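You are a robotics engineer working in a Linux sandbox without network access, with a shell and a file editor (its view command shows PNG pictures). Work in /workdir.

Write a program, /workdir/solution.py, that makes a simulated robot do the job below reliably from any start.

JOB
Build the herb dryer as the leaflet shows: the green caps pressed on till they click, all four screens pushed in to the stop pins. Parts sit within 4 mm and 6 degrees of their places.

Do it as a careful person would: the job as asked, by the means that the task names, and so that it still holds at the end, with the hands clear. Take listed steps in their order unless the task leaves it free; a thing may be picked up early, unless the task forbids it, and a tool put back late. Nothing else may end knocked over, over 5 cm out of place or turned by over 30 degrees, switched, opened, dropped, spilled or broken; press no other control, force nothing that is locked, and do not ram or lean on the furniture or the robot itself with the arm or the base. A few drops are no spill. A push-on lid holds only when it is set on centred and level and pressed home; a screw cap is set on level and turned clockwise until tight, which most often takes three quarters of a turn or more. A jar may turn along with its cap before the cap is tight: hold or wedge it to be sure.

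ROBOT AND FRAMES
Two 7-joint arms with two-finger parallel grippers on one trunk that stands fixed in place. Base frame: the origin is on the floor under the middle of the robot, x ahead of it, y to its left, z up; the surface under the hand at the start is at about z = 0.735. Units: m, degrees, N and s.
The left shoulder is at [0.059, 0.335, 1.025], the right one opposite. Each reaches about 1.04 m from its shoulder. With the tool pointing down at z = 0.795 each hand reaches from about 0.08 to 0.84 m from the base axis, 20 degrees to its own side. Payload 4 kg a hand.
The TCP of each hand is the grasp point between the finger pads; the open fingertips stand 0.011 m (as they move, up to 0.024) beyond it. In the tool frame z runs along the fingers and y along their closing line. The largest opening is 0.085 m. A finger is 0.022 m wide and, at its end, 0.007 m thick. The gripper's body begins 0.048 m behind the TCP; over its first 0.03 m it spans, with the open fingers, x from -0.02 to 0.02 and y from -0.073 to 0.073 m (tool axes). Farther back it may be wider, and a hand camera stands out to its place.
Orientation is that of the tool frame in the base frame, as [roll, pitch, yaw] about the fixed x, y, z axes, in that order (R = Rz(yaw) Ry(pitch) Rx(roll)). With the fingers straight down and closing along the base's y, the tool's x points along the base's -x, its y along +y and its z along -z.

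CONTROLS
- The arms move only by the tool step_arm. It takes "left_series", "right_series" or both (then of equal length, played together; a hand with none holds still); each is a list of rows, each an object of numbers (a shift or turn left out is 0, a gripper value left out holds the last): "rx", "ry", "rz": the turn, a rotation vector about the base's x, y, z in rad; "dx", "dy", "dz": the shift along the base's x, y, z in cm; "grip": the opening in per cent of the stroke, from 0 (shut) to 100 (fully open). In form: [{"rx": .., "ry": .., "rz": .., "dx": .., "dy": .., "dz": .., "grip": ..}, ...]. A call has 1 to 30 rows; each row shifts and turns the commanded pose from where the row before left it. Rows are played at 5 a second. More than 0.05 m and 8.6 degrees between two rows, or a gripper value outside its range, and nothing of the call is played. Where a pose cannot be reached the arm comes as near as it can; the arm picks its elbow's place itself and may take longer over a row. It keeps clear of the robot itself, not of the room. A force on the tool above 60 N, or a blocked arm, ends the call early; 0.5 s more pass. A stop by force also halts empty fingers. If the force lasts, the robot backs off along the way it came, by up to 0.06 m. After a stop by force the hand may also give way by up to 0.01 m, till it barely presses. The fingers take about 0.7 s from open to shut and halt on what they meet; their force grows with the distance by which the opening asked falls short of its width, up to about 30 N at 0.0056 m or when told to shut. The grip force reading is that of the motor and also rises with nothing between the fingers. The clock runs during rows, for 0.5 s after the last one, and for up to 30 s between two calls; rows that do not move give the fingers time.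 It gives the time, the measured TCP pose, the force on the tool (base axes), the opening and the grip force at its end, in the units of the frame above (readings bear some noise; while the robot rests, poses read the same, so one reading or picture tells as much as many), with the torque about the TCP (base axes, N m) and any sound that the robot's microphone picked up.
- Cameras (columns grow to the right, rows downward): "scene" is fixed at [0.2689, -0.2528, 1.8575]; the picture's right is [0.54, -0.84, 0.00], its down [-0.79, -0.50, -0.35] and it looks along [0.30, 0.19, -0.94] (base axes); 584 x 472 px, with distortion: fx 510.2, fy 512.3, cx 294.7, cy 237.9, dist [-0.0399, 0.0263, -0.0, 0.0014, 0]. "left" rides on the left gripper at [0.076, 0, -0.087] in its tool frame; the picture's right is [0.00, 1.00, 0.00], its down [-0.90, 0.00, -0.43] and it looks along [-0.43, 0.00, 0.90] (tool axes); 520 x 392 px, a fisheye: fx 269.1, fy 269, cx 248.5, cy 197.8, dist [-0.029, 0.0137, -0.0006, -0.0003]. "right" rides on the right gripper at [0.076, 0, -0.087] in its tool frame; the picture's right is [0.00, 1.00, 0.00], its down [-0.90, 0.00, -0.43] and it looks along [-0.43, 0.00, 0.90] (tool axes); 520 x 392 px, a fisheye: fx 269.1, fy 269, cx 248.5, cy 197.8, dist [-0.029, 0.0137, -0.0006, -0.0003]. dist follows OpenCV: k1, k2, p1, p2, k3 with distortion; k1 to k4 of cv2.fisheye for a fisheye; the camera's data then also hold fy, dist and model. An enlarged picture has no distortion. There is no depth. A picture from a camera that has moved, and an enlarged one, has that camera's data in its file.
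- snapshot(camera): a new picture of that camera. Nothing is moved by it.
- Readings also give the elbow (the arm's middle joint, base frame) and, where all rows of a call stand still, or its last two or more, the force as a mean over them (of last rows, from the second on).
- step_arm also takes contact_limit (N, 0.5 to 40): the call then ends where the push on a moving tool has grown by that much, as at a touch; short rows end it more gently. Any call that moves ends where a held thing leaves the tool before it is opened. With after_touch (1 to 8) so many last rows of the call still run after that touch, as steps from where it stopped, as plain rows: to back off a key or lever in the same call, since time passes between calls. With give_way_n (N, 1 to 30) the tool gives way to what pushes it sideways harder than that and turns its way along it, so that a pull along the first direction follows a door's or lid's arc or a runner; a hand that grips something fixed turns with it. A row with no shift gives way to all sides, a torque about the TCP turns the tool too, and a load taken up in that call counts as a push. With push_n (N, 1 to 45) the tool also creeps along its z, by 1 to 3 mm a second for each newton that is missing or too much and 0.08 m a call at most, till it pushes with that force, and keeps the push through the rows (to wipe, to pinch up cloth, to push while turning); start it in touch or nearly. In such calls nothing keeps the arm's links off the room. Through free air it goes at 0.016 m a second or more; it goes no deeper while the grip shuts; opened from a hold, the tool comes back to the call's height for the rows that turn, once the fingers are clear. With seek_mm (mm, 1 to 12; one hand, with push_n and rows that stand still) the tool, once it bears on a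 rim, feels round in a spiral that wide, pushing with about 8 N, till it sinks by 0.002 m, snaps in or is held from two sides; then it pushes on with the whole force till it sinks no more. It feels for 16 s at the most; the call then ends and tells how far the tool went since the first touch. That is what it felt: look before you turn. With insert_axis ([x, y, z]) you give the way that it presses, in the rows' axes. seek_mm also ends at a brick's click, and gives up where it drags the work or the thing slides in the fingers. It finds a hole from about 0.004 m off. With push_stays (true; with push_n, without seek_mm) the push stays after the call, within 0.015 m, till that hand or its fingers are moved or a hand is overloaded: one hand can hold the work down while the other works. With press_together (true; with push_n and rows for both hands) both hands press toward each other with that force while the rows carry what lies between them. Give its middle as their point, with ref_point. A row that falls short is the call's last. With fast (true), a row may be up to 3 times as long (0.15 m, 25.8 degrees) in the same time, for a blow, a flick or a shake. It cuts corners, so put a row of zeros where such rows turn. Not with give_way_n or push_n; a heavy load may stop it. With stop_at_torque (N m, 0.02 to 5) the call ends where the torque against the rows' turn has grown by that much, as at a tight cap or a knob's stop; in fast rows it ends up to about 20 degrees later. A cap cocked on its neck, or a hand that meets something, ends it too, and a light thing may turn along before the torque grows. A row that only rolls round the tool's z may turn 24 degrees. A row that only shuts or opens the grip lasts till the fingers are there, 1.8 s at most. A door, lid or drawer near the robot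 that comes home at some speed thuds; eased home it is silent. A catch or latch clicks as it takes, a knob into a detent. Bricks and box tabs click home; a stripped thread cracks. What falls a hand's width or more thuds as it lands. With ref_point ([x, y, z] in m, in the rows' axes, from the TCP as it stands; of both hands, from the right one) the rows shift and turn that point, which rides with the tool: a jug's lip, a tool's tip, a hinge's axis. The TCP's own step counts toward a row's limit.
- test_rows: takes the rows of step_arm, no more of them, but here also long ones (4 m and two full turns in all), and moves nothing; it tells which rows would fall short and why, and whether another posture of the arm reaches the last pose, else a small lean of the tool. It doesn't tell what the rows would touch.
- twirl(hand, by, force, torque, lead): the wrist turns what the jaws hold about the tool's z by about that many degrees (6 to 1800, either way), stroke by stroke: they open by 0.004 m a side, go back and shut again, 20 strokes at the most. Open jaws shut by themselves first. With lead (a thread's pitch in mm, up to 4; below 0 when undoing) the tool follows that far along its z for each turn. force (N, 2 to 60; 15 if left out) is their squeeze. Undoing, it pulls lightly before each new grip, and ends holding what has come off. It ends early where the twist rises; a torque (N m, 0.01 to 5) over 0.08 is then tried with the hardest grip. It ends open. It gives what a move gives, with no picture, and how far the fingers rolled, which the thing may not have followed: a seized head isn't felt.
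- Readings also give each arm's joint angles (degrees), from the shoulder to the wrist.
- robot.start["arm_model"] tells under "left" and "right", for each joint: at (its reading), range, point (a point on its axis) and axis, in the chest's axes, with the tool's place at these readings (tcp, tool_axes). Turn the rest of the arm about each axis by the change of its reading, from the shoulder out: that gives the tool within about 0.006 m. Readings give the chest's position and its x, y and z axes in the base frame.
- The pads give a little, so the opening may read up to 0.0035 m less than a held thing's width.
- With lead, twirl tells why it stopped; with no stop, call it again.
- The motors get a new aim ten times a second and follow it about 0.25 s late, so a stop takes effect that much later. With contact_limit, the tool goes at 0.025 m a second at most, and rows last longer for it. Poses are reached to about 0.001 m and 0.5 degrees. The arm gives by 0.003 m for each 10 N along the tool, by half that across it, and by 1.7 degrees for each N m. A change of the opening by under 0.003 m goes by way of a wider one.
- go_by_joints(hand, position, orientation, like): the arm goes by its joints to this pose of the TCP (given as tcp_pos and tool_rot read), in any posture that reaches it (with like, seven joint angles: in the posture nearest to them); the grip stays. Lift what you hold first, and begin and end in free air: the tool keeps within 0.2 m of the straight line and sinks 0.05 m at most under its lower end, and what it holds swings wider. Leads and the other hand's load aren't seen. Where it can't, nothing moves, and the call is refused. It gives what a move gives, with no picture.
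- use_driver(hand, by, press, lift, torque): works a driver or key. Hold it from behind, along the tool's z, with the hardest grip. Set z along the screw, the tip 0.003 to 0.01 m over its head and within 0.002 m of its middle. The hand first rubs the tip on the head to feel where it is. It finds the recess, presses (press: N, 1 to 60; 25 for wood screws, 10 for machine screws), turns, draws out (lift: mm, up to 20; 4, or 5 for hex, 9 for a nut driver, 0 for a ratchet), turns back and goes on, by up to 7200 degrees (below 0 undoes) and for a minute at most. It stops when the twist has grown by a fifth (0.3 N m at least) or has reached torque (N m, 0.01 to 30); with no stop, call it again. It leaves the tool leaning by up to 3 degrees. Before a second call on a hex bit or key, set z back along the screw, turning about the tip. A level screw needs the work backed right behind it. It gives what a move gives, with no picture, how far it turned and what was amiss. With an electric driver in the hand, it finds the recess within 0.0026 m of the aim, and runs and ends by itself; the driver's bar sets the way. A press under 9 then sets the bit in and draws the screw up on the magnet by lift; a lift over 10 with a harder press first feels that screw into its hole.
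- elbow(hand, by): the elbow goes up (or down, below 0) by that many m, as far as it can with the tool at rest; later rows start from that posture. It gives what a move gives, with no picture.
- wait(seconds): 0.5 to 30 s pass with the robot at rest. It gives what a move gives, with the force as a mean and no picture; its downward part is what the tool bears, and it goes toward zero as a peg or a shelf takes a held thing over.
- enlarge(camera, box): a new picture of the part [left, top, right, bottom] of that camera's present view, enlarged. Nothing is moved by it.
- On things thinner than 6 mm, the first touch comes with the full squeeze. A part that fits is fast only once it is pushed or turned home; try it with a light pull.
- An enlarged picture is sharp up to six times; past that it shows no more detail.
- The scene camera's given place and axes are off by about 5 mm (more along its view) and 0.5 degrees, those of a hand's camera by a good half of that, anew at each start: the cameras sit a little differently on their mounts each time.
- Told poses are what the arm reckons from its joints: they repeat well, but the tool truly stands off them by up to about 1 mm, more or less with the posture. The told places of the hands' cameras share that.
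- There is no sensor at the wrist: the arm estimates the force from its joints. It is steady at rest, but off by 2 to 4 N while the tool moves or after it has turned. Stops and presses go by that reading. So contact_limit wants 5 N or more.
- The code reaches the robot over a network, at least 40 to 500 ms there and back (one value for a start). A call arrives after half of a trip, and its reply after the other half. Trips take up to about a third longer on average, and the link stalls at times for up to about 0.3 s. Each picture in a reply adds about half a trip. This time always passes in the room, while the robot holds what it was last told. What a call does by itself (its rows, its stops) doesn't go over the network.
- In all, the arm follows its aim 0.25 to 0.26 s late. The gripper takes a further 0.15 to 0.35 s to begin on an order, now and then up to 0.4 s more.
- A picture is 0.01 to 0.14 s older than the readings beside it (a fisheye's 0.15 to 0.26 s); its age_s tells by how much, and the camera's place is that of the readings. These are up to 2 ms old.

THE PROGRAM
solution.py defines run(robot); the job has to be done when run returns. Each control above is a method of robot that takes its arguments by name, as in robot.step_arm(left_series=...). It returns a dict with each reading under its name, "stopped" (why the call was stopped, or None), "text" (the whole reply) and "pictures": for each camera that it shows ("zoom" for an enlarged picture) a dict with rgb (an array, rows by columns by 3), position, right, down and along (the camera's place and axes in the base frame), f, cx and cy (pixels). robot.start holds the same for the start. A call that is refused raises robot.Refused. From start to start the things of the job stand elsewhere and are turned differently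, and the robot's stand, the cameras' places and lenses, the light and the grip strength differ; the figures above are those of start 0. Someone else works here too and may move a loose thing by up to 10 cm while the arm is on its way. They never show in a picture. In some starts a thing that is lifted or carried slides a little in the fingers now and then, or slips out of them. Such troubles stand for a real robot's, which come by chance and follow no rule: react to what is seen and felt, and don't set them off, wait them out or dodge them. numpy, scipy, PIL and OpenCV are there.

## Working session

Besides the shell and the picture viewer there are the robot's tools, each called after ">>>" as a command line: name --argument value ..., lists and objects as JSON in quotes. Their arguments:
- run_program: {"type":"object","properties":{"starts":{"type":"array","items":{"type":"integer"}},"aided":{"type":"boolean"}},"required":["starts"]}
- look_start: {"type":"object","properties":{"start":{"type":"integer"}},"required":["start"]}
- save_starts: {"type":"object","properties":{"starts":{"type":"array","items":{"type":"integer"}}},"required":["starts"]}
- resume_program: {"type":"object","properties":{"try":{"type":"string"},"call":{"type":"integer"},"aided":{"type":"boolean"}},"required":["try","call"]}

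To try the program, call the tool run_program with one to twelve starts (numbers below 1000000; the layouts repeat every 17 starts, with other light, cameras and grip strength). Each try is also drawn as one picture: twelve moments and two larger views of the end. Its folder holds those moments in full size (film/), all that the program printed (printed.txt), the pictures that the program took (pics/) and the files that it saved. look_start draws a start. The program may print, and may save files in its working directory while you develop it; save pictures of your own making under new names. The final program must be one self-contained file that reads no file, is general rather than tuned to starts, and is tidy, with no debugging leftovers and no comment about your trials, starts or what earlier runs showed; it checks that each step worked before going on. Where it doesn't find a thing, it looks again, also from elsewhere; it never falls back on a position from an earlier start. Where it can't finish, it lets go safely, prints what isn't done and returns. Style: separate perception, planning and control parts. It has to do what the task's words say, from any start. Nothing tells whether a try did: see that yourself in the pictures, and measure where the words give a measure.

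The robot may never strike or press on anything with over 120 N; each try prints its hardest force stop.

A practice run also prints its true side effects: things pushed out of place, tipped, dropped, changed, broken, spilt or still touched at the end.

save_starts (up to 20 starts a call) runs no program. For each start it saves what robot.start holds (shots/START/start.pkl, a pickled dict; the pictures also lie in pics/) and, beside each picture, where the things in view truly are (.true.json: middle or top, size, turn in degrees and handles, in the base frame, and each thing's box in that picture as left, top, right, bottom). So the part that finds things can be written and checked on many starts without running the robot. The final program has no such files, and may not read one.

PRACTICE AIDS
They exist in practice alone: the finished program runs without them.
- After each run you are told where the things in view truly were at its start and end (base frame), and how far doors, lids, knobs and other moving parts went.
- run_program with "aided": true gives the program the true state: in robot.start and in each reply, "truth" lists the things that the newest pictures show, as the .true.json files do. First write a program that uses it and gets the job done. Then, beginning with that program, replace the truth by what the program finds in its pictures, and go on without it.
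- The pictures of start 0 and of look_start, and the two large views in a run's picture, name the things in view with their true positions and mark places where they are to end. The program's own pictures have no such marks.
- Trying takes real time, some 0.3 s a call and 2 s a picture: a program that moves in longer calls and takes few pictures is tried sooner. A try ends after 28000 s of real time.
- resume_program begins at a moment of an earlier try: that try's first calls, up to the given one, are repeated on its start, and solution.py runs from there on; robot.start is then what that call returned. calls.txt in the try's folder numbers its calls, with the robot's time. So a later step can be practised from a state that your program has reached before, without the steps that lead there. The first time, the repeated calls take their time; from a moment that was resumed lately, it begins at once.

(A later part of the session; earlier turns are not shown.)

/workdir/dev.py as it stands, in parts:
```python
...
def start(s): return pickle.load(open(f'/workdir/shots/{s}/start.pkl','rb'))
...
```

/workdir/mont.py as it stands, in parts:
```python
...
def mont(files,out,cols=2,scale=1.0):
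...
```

```bash
cd /workdir && python3 lg.py 016_start25 876 896 'wait|#' | cut -c1-200; python3 lg.py 016_start26 484 494 'wait|#' | cut -c1-420;  python3 lg.py 016_start26 759 763 'wait|#' | cut -c1-200; grep -B4 "SETBACK" runs/016_start31/log.txt | cut -c1-200; grep -E "^(88[5-9]|89[0-5]) " runs/016_start25/calls.txt | paste -s;  python3 -c "
from dev import *
mont([cv2.imread(f'shots/{n}/pics/000_scene.png') for n in (3,8,2,9)],'/tmp/o.png',2)
print(start(0)['arm_model']['right']['range'])"
```

```text
876 INSPECT -(395.9 -349.7 743.1)(0 0 0)
876 NEXT_TRANSFER 
876 NEXT_TRANSFER -left 15^/0>15^/0 area217 cost12.7 (-68.5 0 28.9)(180.0 -15.0 0)
876 PICK 
877 r J (396.2 -449.1 1011.5) F(1 0 -1) gap85.3
878 r J (339.9 -574.6 1079.6) F(1 1 -2) gap85.3
879 l rows1(0 0 0) grip39 (300.0 305.6 1080.2) F(0 2 1) gap33.3
880 l J (518.5 128.9 1222.6) F(0 0 3) gap33.3
881 l J (729.0 -62.1 1397.3) F(-1 -1 4) gap33.3
882 l J (776.8 -173.5 1250.1) F(0 0 3) gap33.3
883 l J (624.6 -291.7 1022.1) F(1 1 2) gap33.3
884 l J (315.4 -350.0 815.4) F(0 0 0) gap33.3
887 l rows4(4.0 1.3 -17.5) L7.0 (319.9 -348.8 797.3) F(0 1 3) gap33.3
888 l rows7(7.0 0.1 -25.9) L7.0 (327.0 -348.5 772.2) F(-1 0 0) gap33.3
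889 l rows1(0 0 0) grip0 (327.0 -348.5 772.3) F(-1 0 -1) gap17.9
891 T screen (383 -348 796) -90.0 0
891 l rows8(-0.1 0 44.9) (326.5 -348.4 816.7) F(1 1 -2) gap17.9
894 T screen (235 -338 628) -83.0 167
894 l J (286.6 -334.2 888.9) F(0 0 -1) gap0.0
894 SETBACK in fit_part the screen left the fingers
894 FREE_HANDS 
894 SURVEY 
895 T screen (-134 -409 8) -72.0 180
895 l J (286.5 -334.5 888.7) F(0 0 -1) gap0.0 heard: thud stopped (left hand): the held thing left the tool; the commanded pose is now the measured one
895 SETBACK in survey the left arm was stopped: stopped (left hand): the held thing left the tool; the commanded pose is now the measured one
895 FREE_HANDS 
895 SURVEY 
896 l J (520.3 -423.9 1262.9) F(0 0 2) gap0.0
484 l rows3(-0.3 0.7 -17.3) L7.0 (355.9 522.9 789.0) F(1 3 0) gap34.7
485 l rows7(0 0.1 -27.1) L7.0 (356.1 523.2 761.1) F(-1 -2 0) gap34.7
486 T cap (356 522 744) 56.0 0
486 l rows1(0 0 0) grip0 (356.3 523.2 761.4) F(-1 -2 0) gap18.7
488 T cap (356 522 789) 56.0 1
488 l rows8(0 0 45.1) (355.5 523.2 806.1) F(-2 0 -3) gap18.7
490 REFUSED J it found no way there; nothing moved {'hand': 'left', 'position': [0.6632311618385509, 0.5370150040973305, 1.0127485381212686], 'orientation': [137.87847545547717, 31.226086236670938, 149.98965237034844], 'like': [-1.1703932395885606, 23.559010698171925, 15.37652651983956, 107.17369798020242, 81.55575792327109, 7.53636307448367, 132.18953037261878]} ([-7.5, 32.3, 35.5, 123.7, 145.9, -33.8, 142.7], [51.4
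491 T cap (577 547 882) 83.0 33
491 l J (567.6 544.5 896.2) F(-2 -2 -3) gap18.7
491 REFUSED J it found no way there; nothing moved {'hand': 'left', 'position': [0.6632311618385509, 0.5370150040973305, 1.0127485381212686], 'orientation': [137.87847545547717, 31.226086236670938, 149.98965237034844], 'like': [-1.1703932395885606, 23.559010698171925, 15.37652651983956, 107.17369798020242, 81.55575792327109, 7.53636307448367, 132.18953037261878]} ([-5.2, 27.4, 24.4, 115.7, 114.8, -12.9, 137.0], [51.4
492 T cap (650 614 751) -8.0 146
492 l J (630.2 544.3 959.9) F(-1 0 -1) gap0.0 heard: thud
492 SETBACK in fit_part the cap left the fingers
492 FREE_HANDS 
492 SURVEY 
493 T cap (669 550 744) 25.0 180
493 l J (630.2 544.4 959.8) F(-2 -2 0) gap0.0 stopped (left hand): the held thing left the tool; the commanded pose is now the measured one
493 SETBACK in survey the left arm was stopped: stopped (left hand): the held thing left the tool; the commanded pose is now the measured one
493 FREE_HANDS 
493 SURVEY 
494 l J (652.0 456.7 1132.9) F(2 -2 -3) gap0.0
759 r rows7(13.4 0 -23.4) L7.0 (475.5 -148.2 772.4) F(-1 1 0) gap33.1
760 T screen (538 -150 752) -90.0 0
760 r rows1(0 0 0) grip0 (475.4 -148.1 772.3) F(-1 2 0) gap18.0
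762 T screen (537 -150 752) -90.0 0
762 r rows8(0.1 -0.1 44.9) (477.0 -148.5 806.5) F(-2 0 -1) gap0.0 stopped in row 8 (right hand): the held thing left the tool; the commanded pose is now the measured one
762 SETBACK in pick the screen left the fingers
762 FREE_HANDS 
762 SURVEY 
763 r J (581.1 -187.0 942.6) F(0 -1 -1) gap0.0
[625 1127s]   truth stop pin (0.418, 0.307, 0.839) -90.0 1
[625 1127s]   > l rows1(0.0 0.0 0.0) grip0 (422.7 311.9 946.0) F(-0 2 -1) gap17.2
[627 1130s]   truth stop pin (0.418, 0.305, 0.839) -91.0 2
[627 1130s]   > l rows12(0.0 0.2 70.1) (422.7 312.0 977.7) F(-1 2 -1) gap0.0 stopped in row 7 (left hand): the held thing left the tool; the commanded pose is now the measured one
[627 1130s] SETBACK in pick the stop pin left the fingers
885 1533.9 s wait	886 1534.0 s enlarge	887 1535.6 s step_arm	888 1537.6 s step_arm	889 1539.0 s step_arm	890 1540.1 s wait	891 1542.2 s step_arm	892 1543.3 s wait	893 1543.4 s enlarge	894 1547.4 s go_by_joints	895 1548.9 s go_by_joints
[[-175.0, 175.0], [-126.0, 126.0], [-175.0, 175.0], [2.0, 145.0], [-175.0, 175.0], [-117.0, 117.0], [-175.0, 175.0]]
```

View /tmp/o.png

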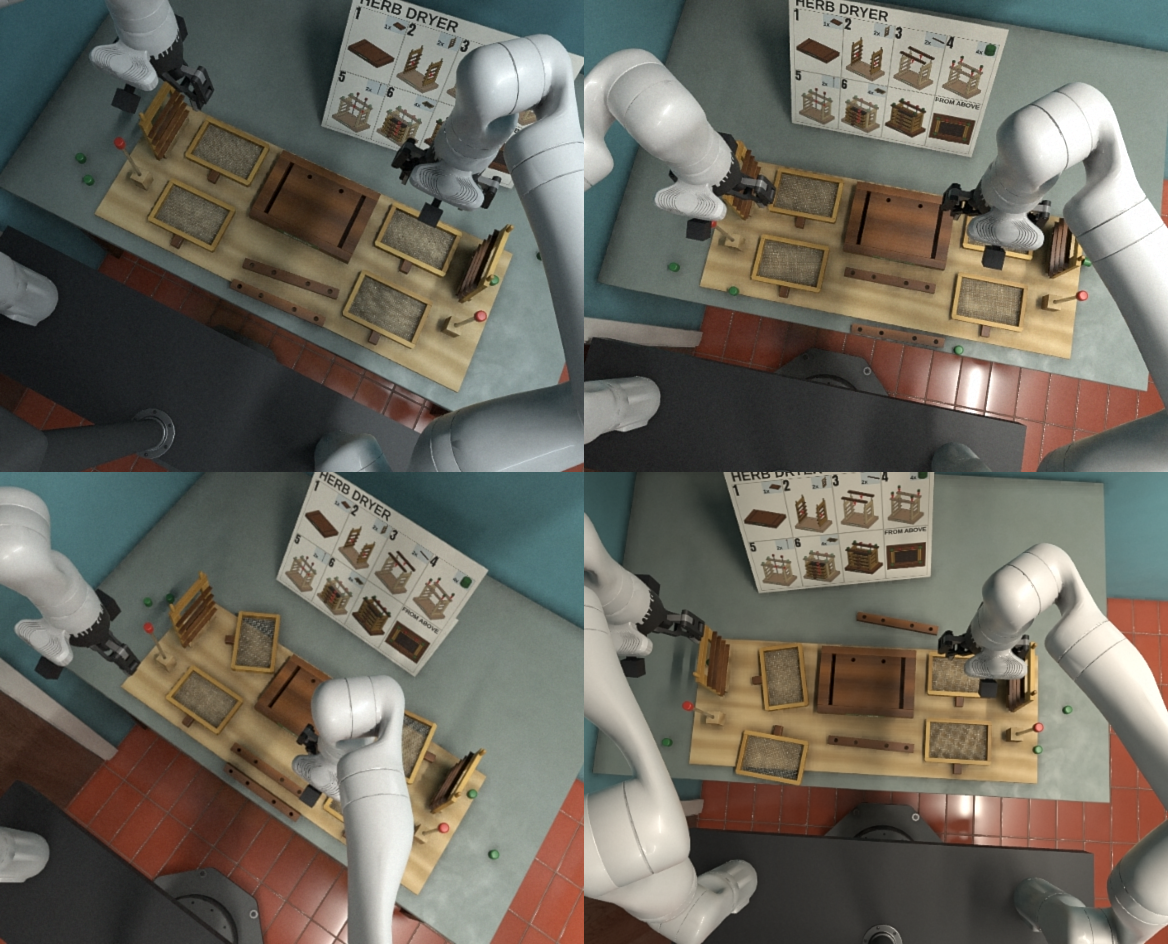

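```bash
cd /workdir && wc -l src/*.py && cat build.sh && cat src/a_geometry.py
```

```text
   396 src/a_geometry.py
   216 src/b_fit.py
   320 src/c_find.py
    91 src/d_kin.py
   367 src/e_plan.py
   154 src/f_arm.py
   230 src/g_steps.py
   511 src/h_job.py
  2285 total
#!/bin/bash
cd /workdir
if [ "$1" = final ]; then cat src/*.py > solution.py; else
(cat src/*.py; echo; echo "DEV_MAX=${1:-99}"; echo "DEV_WRAPS=[n for n in 'pick lay_down pass_gate insert confirm free_hands check_assembly press_home'.split() if hasattr(Job,n)]"; cat devlog.py $2) > solution.py; fi
python3 -m py_compile solution.py && wc -l solution.py
"""Builds the herb dryer: side frames, top rails, caps, stop pins, then the four screens.

The file has five parts: geometry (poses and the shapes of the kit), perception (finding and
measuring parts in the hand cameras), planning (grasps, postures, free paths), control (moving
one arm) and the job itself. Poses are 4 x 4 matrices in the robot's base frame, lengths are in
metres and angles in degrees; only the tables of shapes are in millimetres.
"""
import functools
import itertools
import re
from collections import namedtuple

import cv2
import numpy as np
from scipy.optimize import least_squares
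from scipy.sparse.csgraph import dijkstra
from scipy.spatial.transform import Rotation

# ======================================================================================
# Geometry
# ======================================================================================

MM = 0.001
UP = np.array([0.0, 0.0, 1.0])
LEVEL = np.eye(4)
HANDS = ("left", "right")
TABLE_HEIGHT = 0.735


def norm(v):
    return np.linalg.norm(v, axis=-1)


def unit(v):
    return v / np.maximum(norm(v), 1e-12)[..., None]


def shift(x=0.0, y=0.0, z=0.0):
    pose = np.eye(4)
    pose[:3, 3] = x, y, z
    return pose


def turn(axes, degrees):
    pose = np.eye(4)
    pose[:3, :3] = Rotation.from_euler(axes, degrees, degrees=True).as_matrix()
    return pose


def inv(pose):
    return np.linalg.inv(pose)


def apply(pose, points):
    """Maps points by one pose, or a list of points by each pose of a stack."""
    offset = pose[:3, 3] if pose.ndim == 2 else pose[..., None, :3, 3]
    return np.asarray(points, float) @ np.swapaxes(pose[..., :3, :3], -1, -2) + offset


def from_twist(twist):
    """The pose for a shift and a rotation vector (rad), given as six numbers."""
    pose = shift(*twist[:3])
    pose[:3, :3] = Rotation.from_rotvec(twist[3:]).as_matrix()
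    return pose


def to_twist(pose):
    return np.r_[pose[:3, 3], Rotation.from_matrix(pose[:3, :3]).as_rotvec()]


def step_between(start, end):
    """The shift and the rotation vector, in base axes, that lead from one pose to another."""
    spin = Rotation.from_matrix(end[:3, :3] @ start[:3, :3].T).as_rotvec()
    return np.r_[end[:3, 3] - start[:3, 3], spin]


def stepped(pose, step):
    """The pose after such a step."""
    result = from_twist(step) @ pose
    result[:3, 3] = pose[:3, 3] + step[:3]
    return result


def angle_between(a, b):
    return np.degrees(np.arccos(np.clip(np.sum(unit(a) * unit(b), axis=-1), -1, 1)))


def heading(v):
    return np.degrees(np.arctan2(v[1], v[0]))


def roll_pitch_yaw(pose):
    yaw = heading(pose[:, 0])
    rest = turn("z", -yaw) @ pose
    return np.array([heading((rest[1, 1], -rest[1, 2])), heading((rest[0, 0], -rest[2, 0])), yaw])


def along(point, axis):
    """A pose at the point whose z runs along the axis."""
    tilt = angle_between(axis, UP)
    return shift(*point) @ turn("ZYZ", [heading(axis), tilt, -heading(axis)])


def ring(x, y, z, radius, count=48):
    a = np.linspace(0, 2 * np.pi, count + 1)
    return np.c_[x + radius * np.cos(a), y + radius * np.sin(a), np.full(count + 1, float(z))]


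def rectangle(x0, x1, y0, y1, z):
    return [(x0, y0, z), (x1, y0, z), (x1, y1, z), (x0, y1, z), (x0, y0, z)]


def lathe(x, y, profile):
    """The vertices of a turned piece with the given (radius, height) profile."""
    return np.vstack([ring(x, y, z, radius) for radius, z in profile])


def fillet(radius, z, size):
    """The profile of a rounded rim: an upper one for a size above 0, else a lower one."""
    return [(radius - abs(size) * (1 - np.cos(a)), z - size * (1 - np.sin(a)))
            for a in np.linspace(0, np.pi / 2, 6)]


class Shape:
    """A rigid form.

    Its volume is made of boxes (x0, x1, y0, y1, z0, z1) and upright rods (x, y, z0, z1, radius).
    It is recognised by sharp edges, by the outlines of round pieces and by the colours at points
    inside it. It can lie in the attitudes of `rests` and is the same after each of `twins`."""

    def __init__(self, name, boxes=(), rods=(), edges=(), rounds=(), colours=None, rests=(LEVEL,),
                 twins=(LEVEL,)):
        self.name, self.rests, self.twins = name, rests, np.asarray(twins)
        self.boxes = np.array(boxes, float).reshape(-1, 3, 2) * MM
        self.rods = np.array(rods, float).reshape(-1, 5) * MM
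        segments = [pair for line in edges for pair in zip(line[:-1], line[1:])]
        self.segments = np.array(segments, float).reshape(-1, 2, 3) * MM
        self.rounds = [np.array(vertices, float) * MM for vertices in rounds]
        self.colours = {name: np.array(at, float) * MM for name, at in (colours or {}).items()}
        bounds = np.array([*self.boxes, *[[(x - r, x + r), (y - r, y + r), (z0, z1)]
                                          for x, y, z0, z1, r in self.rods]])
        self.corners = np.array([corner for box in bounds for corner in itertools.product(*box)])
        self.low, self.high = self.corners.min(0), self.corners.max(0)
        self.middle, self.radius = (self.low + self.high) / 2, norm(self.high - self.low) / 2

    def surface(self):
        """Points on the volume's skin, closer together on small pieces."""
        def span(a, b):
            return np.linspace(a, b, int(np.ceil((b - a) / (10 * MM) + 0.5)) + 1)

        points = []
        for box in self.boxes:
            grid = np.stack(np.meshgrid(*[span(*ends) for ends in box]), -1).reshape(-1, 3)
            points.append(grid[np.isclose(grid[..., None], box).any((1, 2))])
        for x, y, z0, z1, radius in self.rods:
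            count = max(12, int(2 * np.pi * radius / (10 * MM)))
            points += [ring(x, y, z, radius, count)[1:] for z in span(z0, z1)]
        return np.vstack(points)

    def lying(self, rest):
        """The pose in which it lies on the plane z = 0, with its middle over the origin."""
        x, y, _ = apply(rest, self.middle)
        return shift(-x, -y, -apply(rest, self.surface)[:, 2].min()) @ rest

    def distance(self, points):
        """The signed distance of each point from the volume."""
        gaps = [np.abs(points - box.mean(1)) - np.ptp(box, axis=1) / 2 for box in self.boxes]
        gaps += [np.c_[norm(points[:, :2] - (x, y)) - radius,
                       np.abs(points[:, 2] - (z0 + z1) / 2) - (z1 - z0) / 2]
                 for x, y, z0, z1, radius in self.rods]
        return np.min([norm(np.maximum(g, 0)) + np.minimum(g.max(1), 0) for g in gaps], axis=0)

    def hides(self, points, eye, own=False, skin=0.25 * MM):
        """Tells for each point whether its line of sight to the eye runs through the volume.
        The shape's own points are not hidden by the piece that they lie in."""
        ray = eye - points + 1e-12
        crossings = []
        for box in self.boxes:
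            t = (box + (skin, -skin) - points[..., None]) / ray[..., None]
            crossings.append((t.min(2).max(1), t.max(2).min(1)))
        for x, y, z0, z1, radius in self.rods:
            t = (np.array([z0 + skin, z1 - skin]) - points[:, 2:]) / ray[:, 2:]
            offset, speed = points[:, :2] - (x, y), norm(ray[:, :2])
            nearest = -np.sum(offset * ray[:, :2], axis=1) / speed ** 2
            miss = norm(offset + nearest[:, None] * ray[:, :2])
            half = np.sqrt(np.maximum((radius - skin) ** 2 - miss ** 2, 0)) / speed
            crossings.append((np.maximum(t.min(1), nearest - half),
                              np.minimum(t.max(1), nearest + half)))
        return np.any([((enter if own else leave) > 0) & (enter < leave) & (leave < 1)
                       for enter, leave in crossings], axis=0)

    def outline(self, eye):
        """The line segments that can show as edges from the eye."""
        segments = [self.segments]
        for vertices in self.rounds:
            local = apply(inv(along(eye, vertices.mean(0) - eye)), vertices)
            flat = (1000 * local[:, :2] / local[:, 2:]).astype(np.float32)
            corners = vertices[cv2.convexHull(flat, returnPoints=False)[:, 0]]
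            segments.append(np.stack([corners, np.roll(corners, -1, axis=0)], axis=1))
        return np.vstack(segments)


class Body:
    """A shape at a pose."""

    def __init__(self, shape, pose):
        self.shape, self.pose = shape, pose

    @property
    def middle(self):
        return apply(self.pose, self.shape.middle)

    @property
    def surface(self):
        return apply(self.pose, self.shape.surface)

    def distance(self, points, horizon):
        """The signed distance of each point from the body, up to the horizon."""
        local = apply(inv(self.pose), points)
        near = np.all((local > self.shape.low - horizon) & (local < self.shape.high + horizon), -1)
        distances = np.full(near.shape, float(horizon))
        if near.any():
            distances[near] = np.minimum(self.shape.distance(local[near]), horizon)
        return distances

    def nearest_twin(self, pose):
        """Of all poses that look like the given one, that which is nearest to the body's own."""
        if self.shape.twins is ROUND:
            relative = inv(self.pose) @ pose
            return self.pose @ along(relative[:3, 3], relative[:3, 2])
        return max(pose @ self.shape.twins, key=lambda twin: np.trace(inv(self.pose) @ twin))

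    def is_near(self, pose, mm, degrees):
        twin = self.nearest_twin(pose)
        return (norm(apply(twin, self.shape.middle) - self.middle) < mm * MM
                and norm(step_between(self.pose, twin)[3:]) < np.radians(degrees))

    def hides(self, points, eye, own=False):
        return self.shape.hides(apply(inv(self.pose), points), apply(inv(self.pose), eye), own)

    def edge_points(self, eye, spacing, within=None, most=1200):
        """Evenly spaced points on the edges that face the eye, and the edges' directions.
        `within` tells which points are wanted at all."""
        ends = apply(self.pose, self.shape.outline(apply(inv(self.pose), eye)))
        runs = ends[:, 1] - ends[:, 0]
        spans = np.r_[0, np.cumsum(norm(np.cross(runs, unit(ends.mean(1) - eye))) + 1e-9)]
        place = np.interp(np.arange(0.3 * MM, spans[-1], spacing), spans, np.arange(len(spans)))
        index = place.astype(int)
        points = ends[index, 0] + (place - index)[:, None] * runs[index]
        chosen = np.flatnonzero(within(points)) if within else np.arange(len(points))
        chosen = chosen[::len(chosen) // most + 1]
        chosen = chosen[~self.hides(points[chosen], eye, own=True)]
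        return points[chosen], unit(runs[index[chosen]])


def bodies_near(bodies, points, horizon):
    """Those of the bodies that come within the horizon of the points' bounding box."""
    coordinates = np.ascontiguousarray(points.reshape(-1, 3).T)
    low, high = coordinates.min(1) - horizon, coordinates.max(1) + horizon
    corners = [apply(body.pose, body.shape.corners) for body in bodies]
    return [body for body, at in zip(bodies, corners)
            if np.all(at.min(0) < high) and np.all(at.max(0) > low)]


def clearance(bodies, points, horizon):
    """The distance of each point from the nearest of the bodies, up to the horizon."""
    distances = np.full(points.shape[:-1], float(horizon))
    for body in bodies_near(bodies, points, horizon):
        distances = np.minimum(distances, body.distance(points, horizon))
    return distances


ROUND = np.array([turn("z", angle) for angle in range(0, 360, 15)])


# The base's frame lies in the middle of its top face, with x from the label to the pin holes.
BASE = Shape(
    "base", boxes=[(-78, 78, -110, 110, -26, 0)],
    edges=[rectangle(-78, 78, -110, 110, 0), rectangle(-61, 61, 76, 86, 0),
           rectangle(-61, 61, -86, -76, 0), ring(48, 35, 0, 5), ring(48, -35, 0, 5)],
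    colours={"brown": list(itertools.product((-70, 0, 70), (-100, -50, 0, 50, 100), (-1,)))})
SLOT_DEPTH = 18 * MM
DRYER = Shape("whole dryer", boxes=[(-80, 78, -110, 110, 0, 180)])

# The work board with its holders, the table and the walls are given in the base's frame.
BOARD = Shape("work board", boxes=[(-210, 90, -400, 400, -35, -26)])
HOLDERS = Shape("holders", boxes=[(-41, 61, y - 5, y + 5, -26, -7) for y in (-350, -330, 330, 350)]
                + [(-119, -91, y - 14, y + 14, -26, 19) for y in (-340, 340)])
TABLE = Shape("table", boxes=[(-250, 550, -570, 630, -200, -35)])
WALLS = Shape("walls", boxes=[(-1000, 550, 615, 900, -200, 1200), (540, 800, -900, 900, -200, 1200)])
TRUNK = Shape("trunk", boxes=[(-150, 150, -450, 450, 600, 750)],
              rods=[(-50, 0, 700, 2000, 50), (59, -335, 700, 1080, 55), (59, 335, 700, 1080, 55)])
LINK = Shape("link", rods=[(0, 0, -50, 370, 60)])

# The leaflet stands on the middle of its lower edge and leans back.
LEAFLET = Shape(
    "leaflet", boxes=[(0, 30, -210, 210, 0, 300)], rests=[turn("y", 30)],
    edges=[[(0, -210, 150), (0, -210, 0), (0, 210, 0), (0, 210, 150)]],
    colours={"white": [(0, y, z) for y in range(-200, 201, 50) for z in (8, 20)]})

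# A side frame stands on its origin, with the runners toward its +y.
RUNNER_TOPS = (27.5, 59.5, 91.5, 123.5)
FRAME = Shape(
    "side frame",
    boxes=[(-60, 60, -4.5, 4.5, 0, 29), (-60, 60, -4.5, 4.5, 143, 164.7),
           (-60, -38.2, -4.5, 4.5, 0, 164.7), (38.2, 60, -4.5, 4.5, 0, 164.7)]
    + [(-x, x, 4, 13.5, z - 6, z - drop) for z in RUNNER_TOPS for x, drop in ((60, 3), (52, 0))],
    rods=[(x, 0, 164, 186, 4) for x in (-48.2, 48.2)],
    edges=[[(-x, y, z0), (-x, y, z1), (x, y, z1), (x, y, z0), (-x, y, z0)]
           for y in (-4.45, 4.45) for x, z0, z1 in ((60, 0, 164.7), (38.2, 29, 143))]
    + [[(x, -4.5, z), (x, 4.5, z)] for x in (-60, 60) for z in (0, 164.7)]
    + [rectangle(-60, 60, 4.5, 13.5, z - 6) for z in RUNNER_TOPS]
    + [[(-60, 13.5, z - 6), (-60, 13.5, z - 3), (-52, 13.5, z), (52, 13.5, z), (60, 13.5, z - 3),
        (60, 13.5, z - 6)] for z in RUNNER_TOPS]
    + [[(-60, 13.5, z - 3), (-60, 4.5, z - 3), (-52, 4.5, z), (52, 4.5, z), (60, 4.5, z - 3),
        (60, 13.5, z - 3)] for z in RUNNER_TOPS]
    + [ring(x, 0, 187, 2.5) for x in (-48.2, 48.2)],
    rounds=[lathe(x, 0, [(4, 164.8), (4, 184.7), (2.5, 187)]) for x in (-48.2, 48.2)],
    colours={"yellow": [(x, 0, z) for x in (-49, 49) for z in (12, 40, 72, 104, 150)],
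             "brown": [(0, 9, z - 3) for z in RUNNER_TOPS[1:]]},
    rests=[turn("x", 90), turn("x", -90)])

# A rail's origin is its middle; it runs along y.
RAIL = Shape(
    "top rail", boxes=[(-10, 10, -98, 98, -6, 6)],
    edges=[rectangle(-10, 10, -98, 98, z) for z in (-6, 6)]
    + [[(x, y, -6), (x, y, 6)] for x in (-10, 10) for y in (-98, 98)]
    + [ring(0, y, z, 5.1) for y in (-81, -35, 35, 81) for z in (-6, 6)],
    colours={"brown": [(0, y, 0) for y in (-92, -65, -50, -15, 15, 50, 65, 92)]},
    rests=[LEVEL, turn("y", 90)], twins=[LEVEL] + [turn(axis, 180) for axis in "xyz"])

# A cap's origin is its middle; its mouth faces -z.
CAP = Shape(
    "green cap", rods=[(0, 0, -9, 9, 9.5)], edges=[ring(0, 0, -9, 4.8)],
    rounds=[lathe(0, 0, fillet(9.5, -9, -0.5) + fillet(9.5, 9, 2))],
    colours={"green": ring(0, 0, 0, 5.5, 6)[1:]},
    rests=[LEVEL, turn("y", 90), turn("y", 180)], twins=ROUND)

# A pin's origin is its tip.
PIN = Shape(
    "stop pin", rods=[(0, 0, 0, 176, 3.5), (0, 0, 175, 191, 9)],
    rounds=[lathe(0, 0, [(2, 0), (3.5, 3), (3.5, 175)]),
            lathe(0, 0, [(9, 175)] + fillet(9, 191, 2))],
    colours={"red": ring(0, 0, 183, 4, 4)[1:]}, rests=[turn("y", 88.2)], twins=ROUND)

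# A screen's origin is the middle of its underside; the handle points along -x.
SCREEN_RIM = [(-50, -72), (-42, -75), (42, -75), (50, -72), (50, 72), (42, 75), (-42, 75),
              (-50, 72), (-50, -72)]
SCREEN = Shape(
    "screen",
    boxes=[(-50, -41, -72, 72, 0, 16), (41, 50, -72, 72, 0, 16), (-43, 43, -75, -66, 0, 16),
           (-43, 43, 66, 75, 0, 16), (-43, 43, -68, 68, 0, 2), (-74, -49, -8.5, 8.5, 0, 16)],
    edges=[[(x, y, z) for x, y in SCREEN_RIM] for z in (0, 16)]
    + [rectangle(-41, 41, -66, 66, 16)],
    rounds=[np.vstack([lathe(x, y, fillet(1.5, 0, -1.5) + fillet(1.5, 16, 1.5))[::3]
                       for x in (-72.5, -51.5) for y in (-7, 7)])],
    colours={"yellow": [(x, y, 8) for x in (-45.5, 45.5) for y in (-55, -25, 25, 55)]
             + [(x, y, 8) for x in (-25, 25) for y in (-70.5, 70.5)], "brown": [(-62, 0, 8)]},
    rests=[LEVEL, turn("x", 180), turn("y", 90)])

KIT = {FRAME: 2, PIN: 2, SCREEN: 4, RAIL: 2, CAP: 4}
IN_HOLDERS = {
    FRAME: [shift(0.01, 0, -0.026) @ turn("z", yaw) @ shift(y=-0.34) for yaw in (0, 180)],
    PIN: [shift(-0.105, y, -0.026) for y in (-0.34, 0.34)]}

# In the tool frame: the hand camera, the line of sight that passes well clear of the fingers, and
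# a frame at the TCP whose z leads away from the camera.
CAMERA = shift(0.076, 0, -0.0865) @ turn("YZ", [-25.5, 90])
SIGHT = CAMERA @ turn("x", 13)
FROM_CAMERA = along((0, 0, 0), -CAMERA[:3, 3])


def fingertip(gap):
    """How far the fingertips stand beyond the TCP at this opening."""
    return np.sqrt(0.05715 ** 2 - (gap / 2 - 0.005) ** 2) - 0.033


@functools.lru_cache(maxsize=None)
def gripper_shape(gap_mm):
    """The hand with its cameras and the wrist, in the tool frame."""
    half, tip = gap_mm / 2, fingertip(gap_mm * MM) / MM
    finger = [(11, half, half + 7, tip - 38, tip), (11, half + 6, half + 14, tip - 38, tip - 6),
              (18, half, half + 31, tip - 52, tip - 32),
              (19, min(half, 14), max(half + 32, 56), -50, tip - 50)]
    return Shape(
        "gripper",
        boxes=[(-x, x, *sorted((side * y0, side * y1)), z0, z1)
               for side in (-1, 1) for x, y0, y1, z0, z1 in finger]
        + [(-20, 20, -73, 73, -95, -48), (60, 98, -15, 15, -116, -76), (35, 62, -8, 8, -125, -100),
           (35, 80, -48, 48, -162, -128), (-57, -32, -15, 15, -120, -77)],
        rods=[(0, 0, -270, -88, 38)])


def gripper(gap):
    return gripper_shape(int(round(np.clip(gap / MM, 0, 85))))
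```

```bash
cd /workdir && cat src/d_kin.py
```

```text
# ======================================================================================
# Planning
# ======================================================================================

def rotations(axis, angles):
    """A stack of rotation matrices about one axis."""
    flat = Rotation.from_euler(axis, np.reshape(angles, (-1, 1)), degrees=True).as_matrix()
    return flat.reshape(*np.shape(angles), 3, 3)


def zyz_angles(r, sign):
    """The angles of three joints that turn about z, y and z, with the given sign of the bend."""
    return np.degrees(np.stack([np.arctan2(sign * r[..., 1, 2], sign * r[..., 0, 2]),
                                sign * np.arccos(np.clip(r[..., 2, 2], -1, 1)),
                                np.arctan2(sign * r[..., 2, 1], -sign * r[..., 2, 0])], axis=-1))


def triad(z, y):
    x = unit(np.cross(y, z))
    return np.stack(np.broadcast_arrays(x, np.cross(unit(z), x), unit(z)), axis=-1)


class Kinematics:
    """One arm: a ball-jointed shoulder, an elbow and a ball-jointed wrist."""

    SWIVELS = np.radians(np.arange(-80, 81, 10))

    def __init__(self, model, chest):
        unbend, axes, points = np.eye(4), [], []
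        for axis, point, angle in zip(model["axis"], np.array(model["point"]), model["at"]):
            axes.append(unbend[:3, :3] @ axis)
            points.append(apply(unbend, point))
            back = from_twist(np.r_[0, 0, 0, -np.radians(angle) * unit(np.array(axis))])
            unbend = unbend @ shift(*point) @ back @ shift(*-point)
        self.signs = np.sign(np.sum(axes, axis=1))
        self.limits = np.array(model["range"], float)
        self.shoulder = points[1] + chest
        self.upper_arm, self.forearm = points[3] - points[1], points[5] - points[3]
        self.hand_length = norm(apply(unbend, model["tcp"]) - points[5])
        self.tool_axes = np.round(unbend[:3, :3] @ np.array(model["tool_axes"]).T)
        self.refused = []

    def forward(self, joints):
        """The tool's pose, the elbow and the wrist for one posture or a stack of them."""
        links = list(itertools.accumulate(
            (rotations(axis, joints[..., k] * self.signs[k]) for k, axis in enumerate("zyzyzyz")),
            np.matmul))
        elbow = self.shoulder + links[2] @ self.upper_arm
        wrist = elbow + links[3] @ self.forearm
        tool = np.zeros(joints.shape[:-1] + (4, 4)) + np.eye(4)
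        tool[..., :3, :3] = links[6] @ self.tool_axes
        tool[..., :3, 3] = wrist + self.hand_length * tool[..., :3, 2]
        return tool, elbow, wrist

    def inverse(self, tools):
        """All sampled postures for each tool pose, and how awkward each is."""
        span = tools[:, :3, 3] - self.hand_length * tools[:, :3, 2] - self.shoulder
        lengths = norm(self.upper_arm) ** 2 + norm(self.forearm) ** 2
        cosine = (norm(span) ** 2 - lengths) / (2 * self.upper_arm[2] * self.forearm[2])
        bend = np.degrees(np.arccos(np.clip(cosine, -1, 1)))
        elbow = rotations("y", bend)
        folded = triad(self.upper_arm + elbow @ self.forearm, np.array([0.0, 1.0, 0.0]))
        level = unit(np.cross(UP, span))
        hinge = (level[:, None] * np.cos(self.SWIVELS)[:, None]
                 + np.cross(unit(span), level)[:, None] * np.sin(self.SWIVELS)[:, None])
        shoulder = triad(span[:, None], hinge) @ np.swapaxes(folded, 1, 2)[:, None]
        wrist = (np.swapaxes(shoulder @ elbow[:, None], 2, 3)
                 @ (tools[:, :3, :3] @ self.tool_axes.T)[:, None])
        bends = np.broadcast_to(bend[:, None, None], shoulder.shape[:2] + (1,))
        forward = np.where(shoulder[..., 0, 2] - shoulder[..., 2, 0] > 0, 1, -1)
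        joints = self.signs * np.concatenate([
            np.concatenate([zyz_angles(shoulder, forward), bends, zyz_angles(wrist, sign)], axis=-1)
            for sign in (1, -1)], axis=1)
        swivel = (np.tile(self.SWIVELS, 2) / np.radians(40)) ** 2
        return joints, self.strain(joints) + swivel

    def strain(self, joints):
        """A penalty for joints near their stops and for a nearly straight elbow, wrist or
        shoulder; infinite where the arm should not go."""
        room = np.minimum(joints - self.limits[:, 0], self.limits[:, 1] - joints).min(-1)
        room = np.min([room, joints[..., 3] / 2 - 6, np.abs(joints[..., 5]),
                       np.abs(joints[..., 1]) + 8], axis=0)
        return np.where((room > 6) & ~self.is_refused(joints),
                        (np.maximum(28 - room, 0) / 13) ** 2, np.inf)

    def is_refused(self, joints):
        """Tells which postures are like one that the robot would not take."""
        return np.any([np.abs(joints - posture).max(-1) < degrees
                       for posture, degrees in self.refused], axis=0)
```

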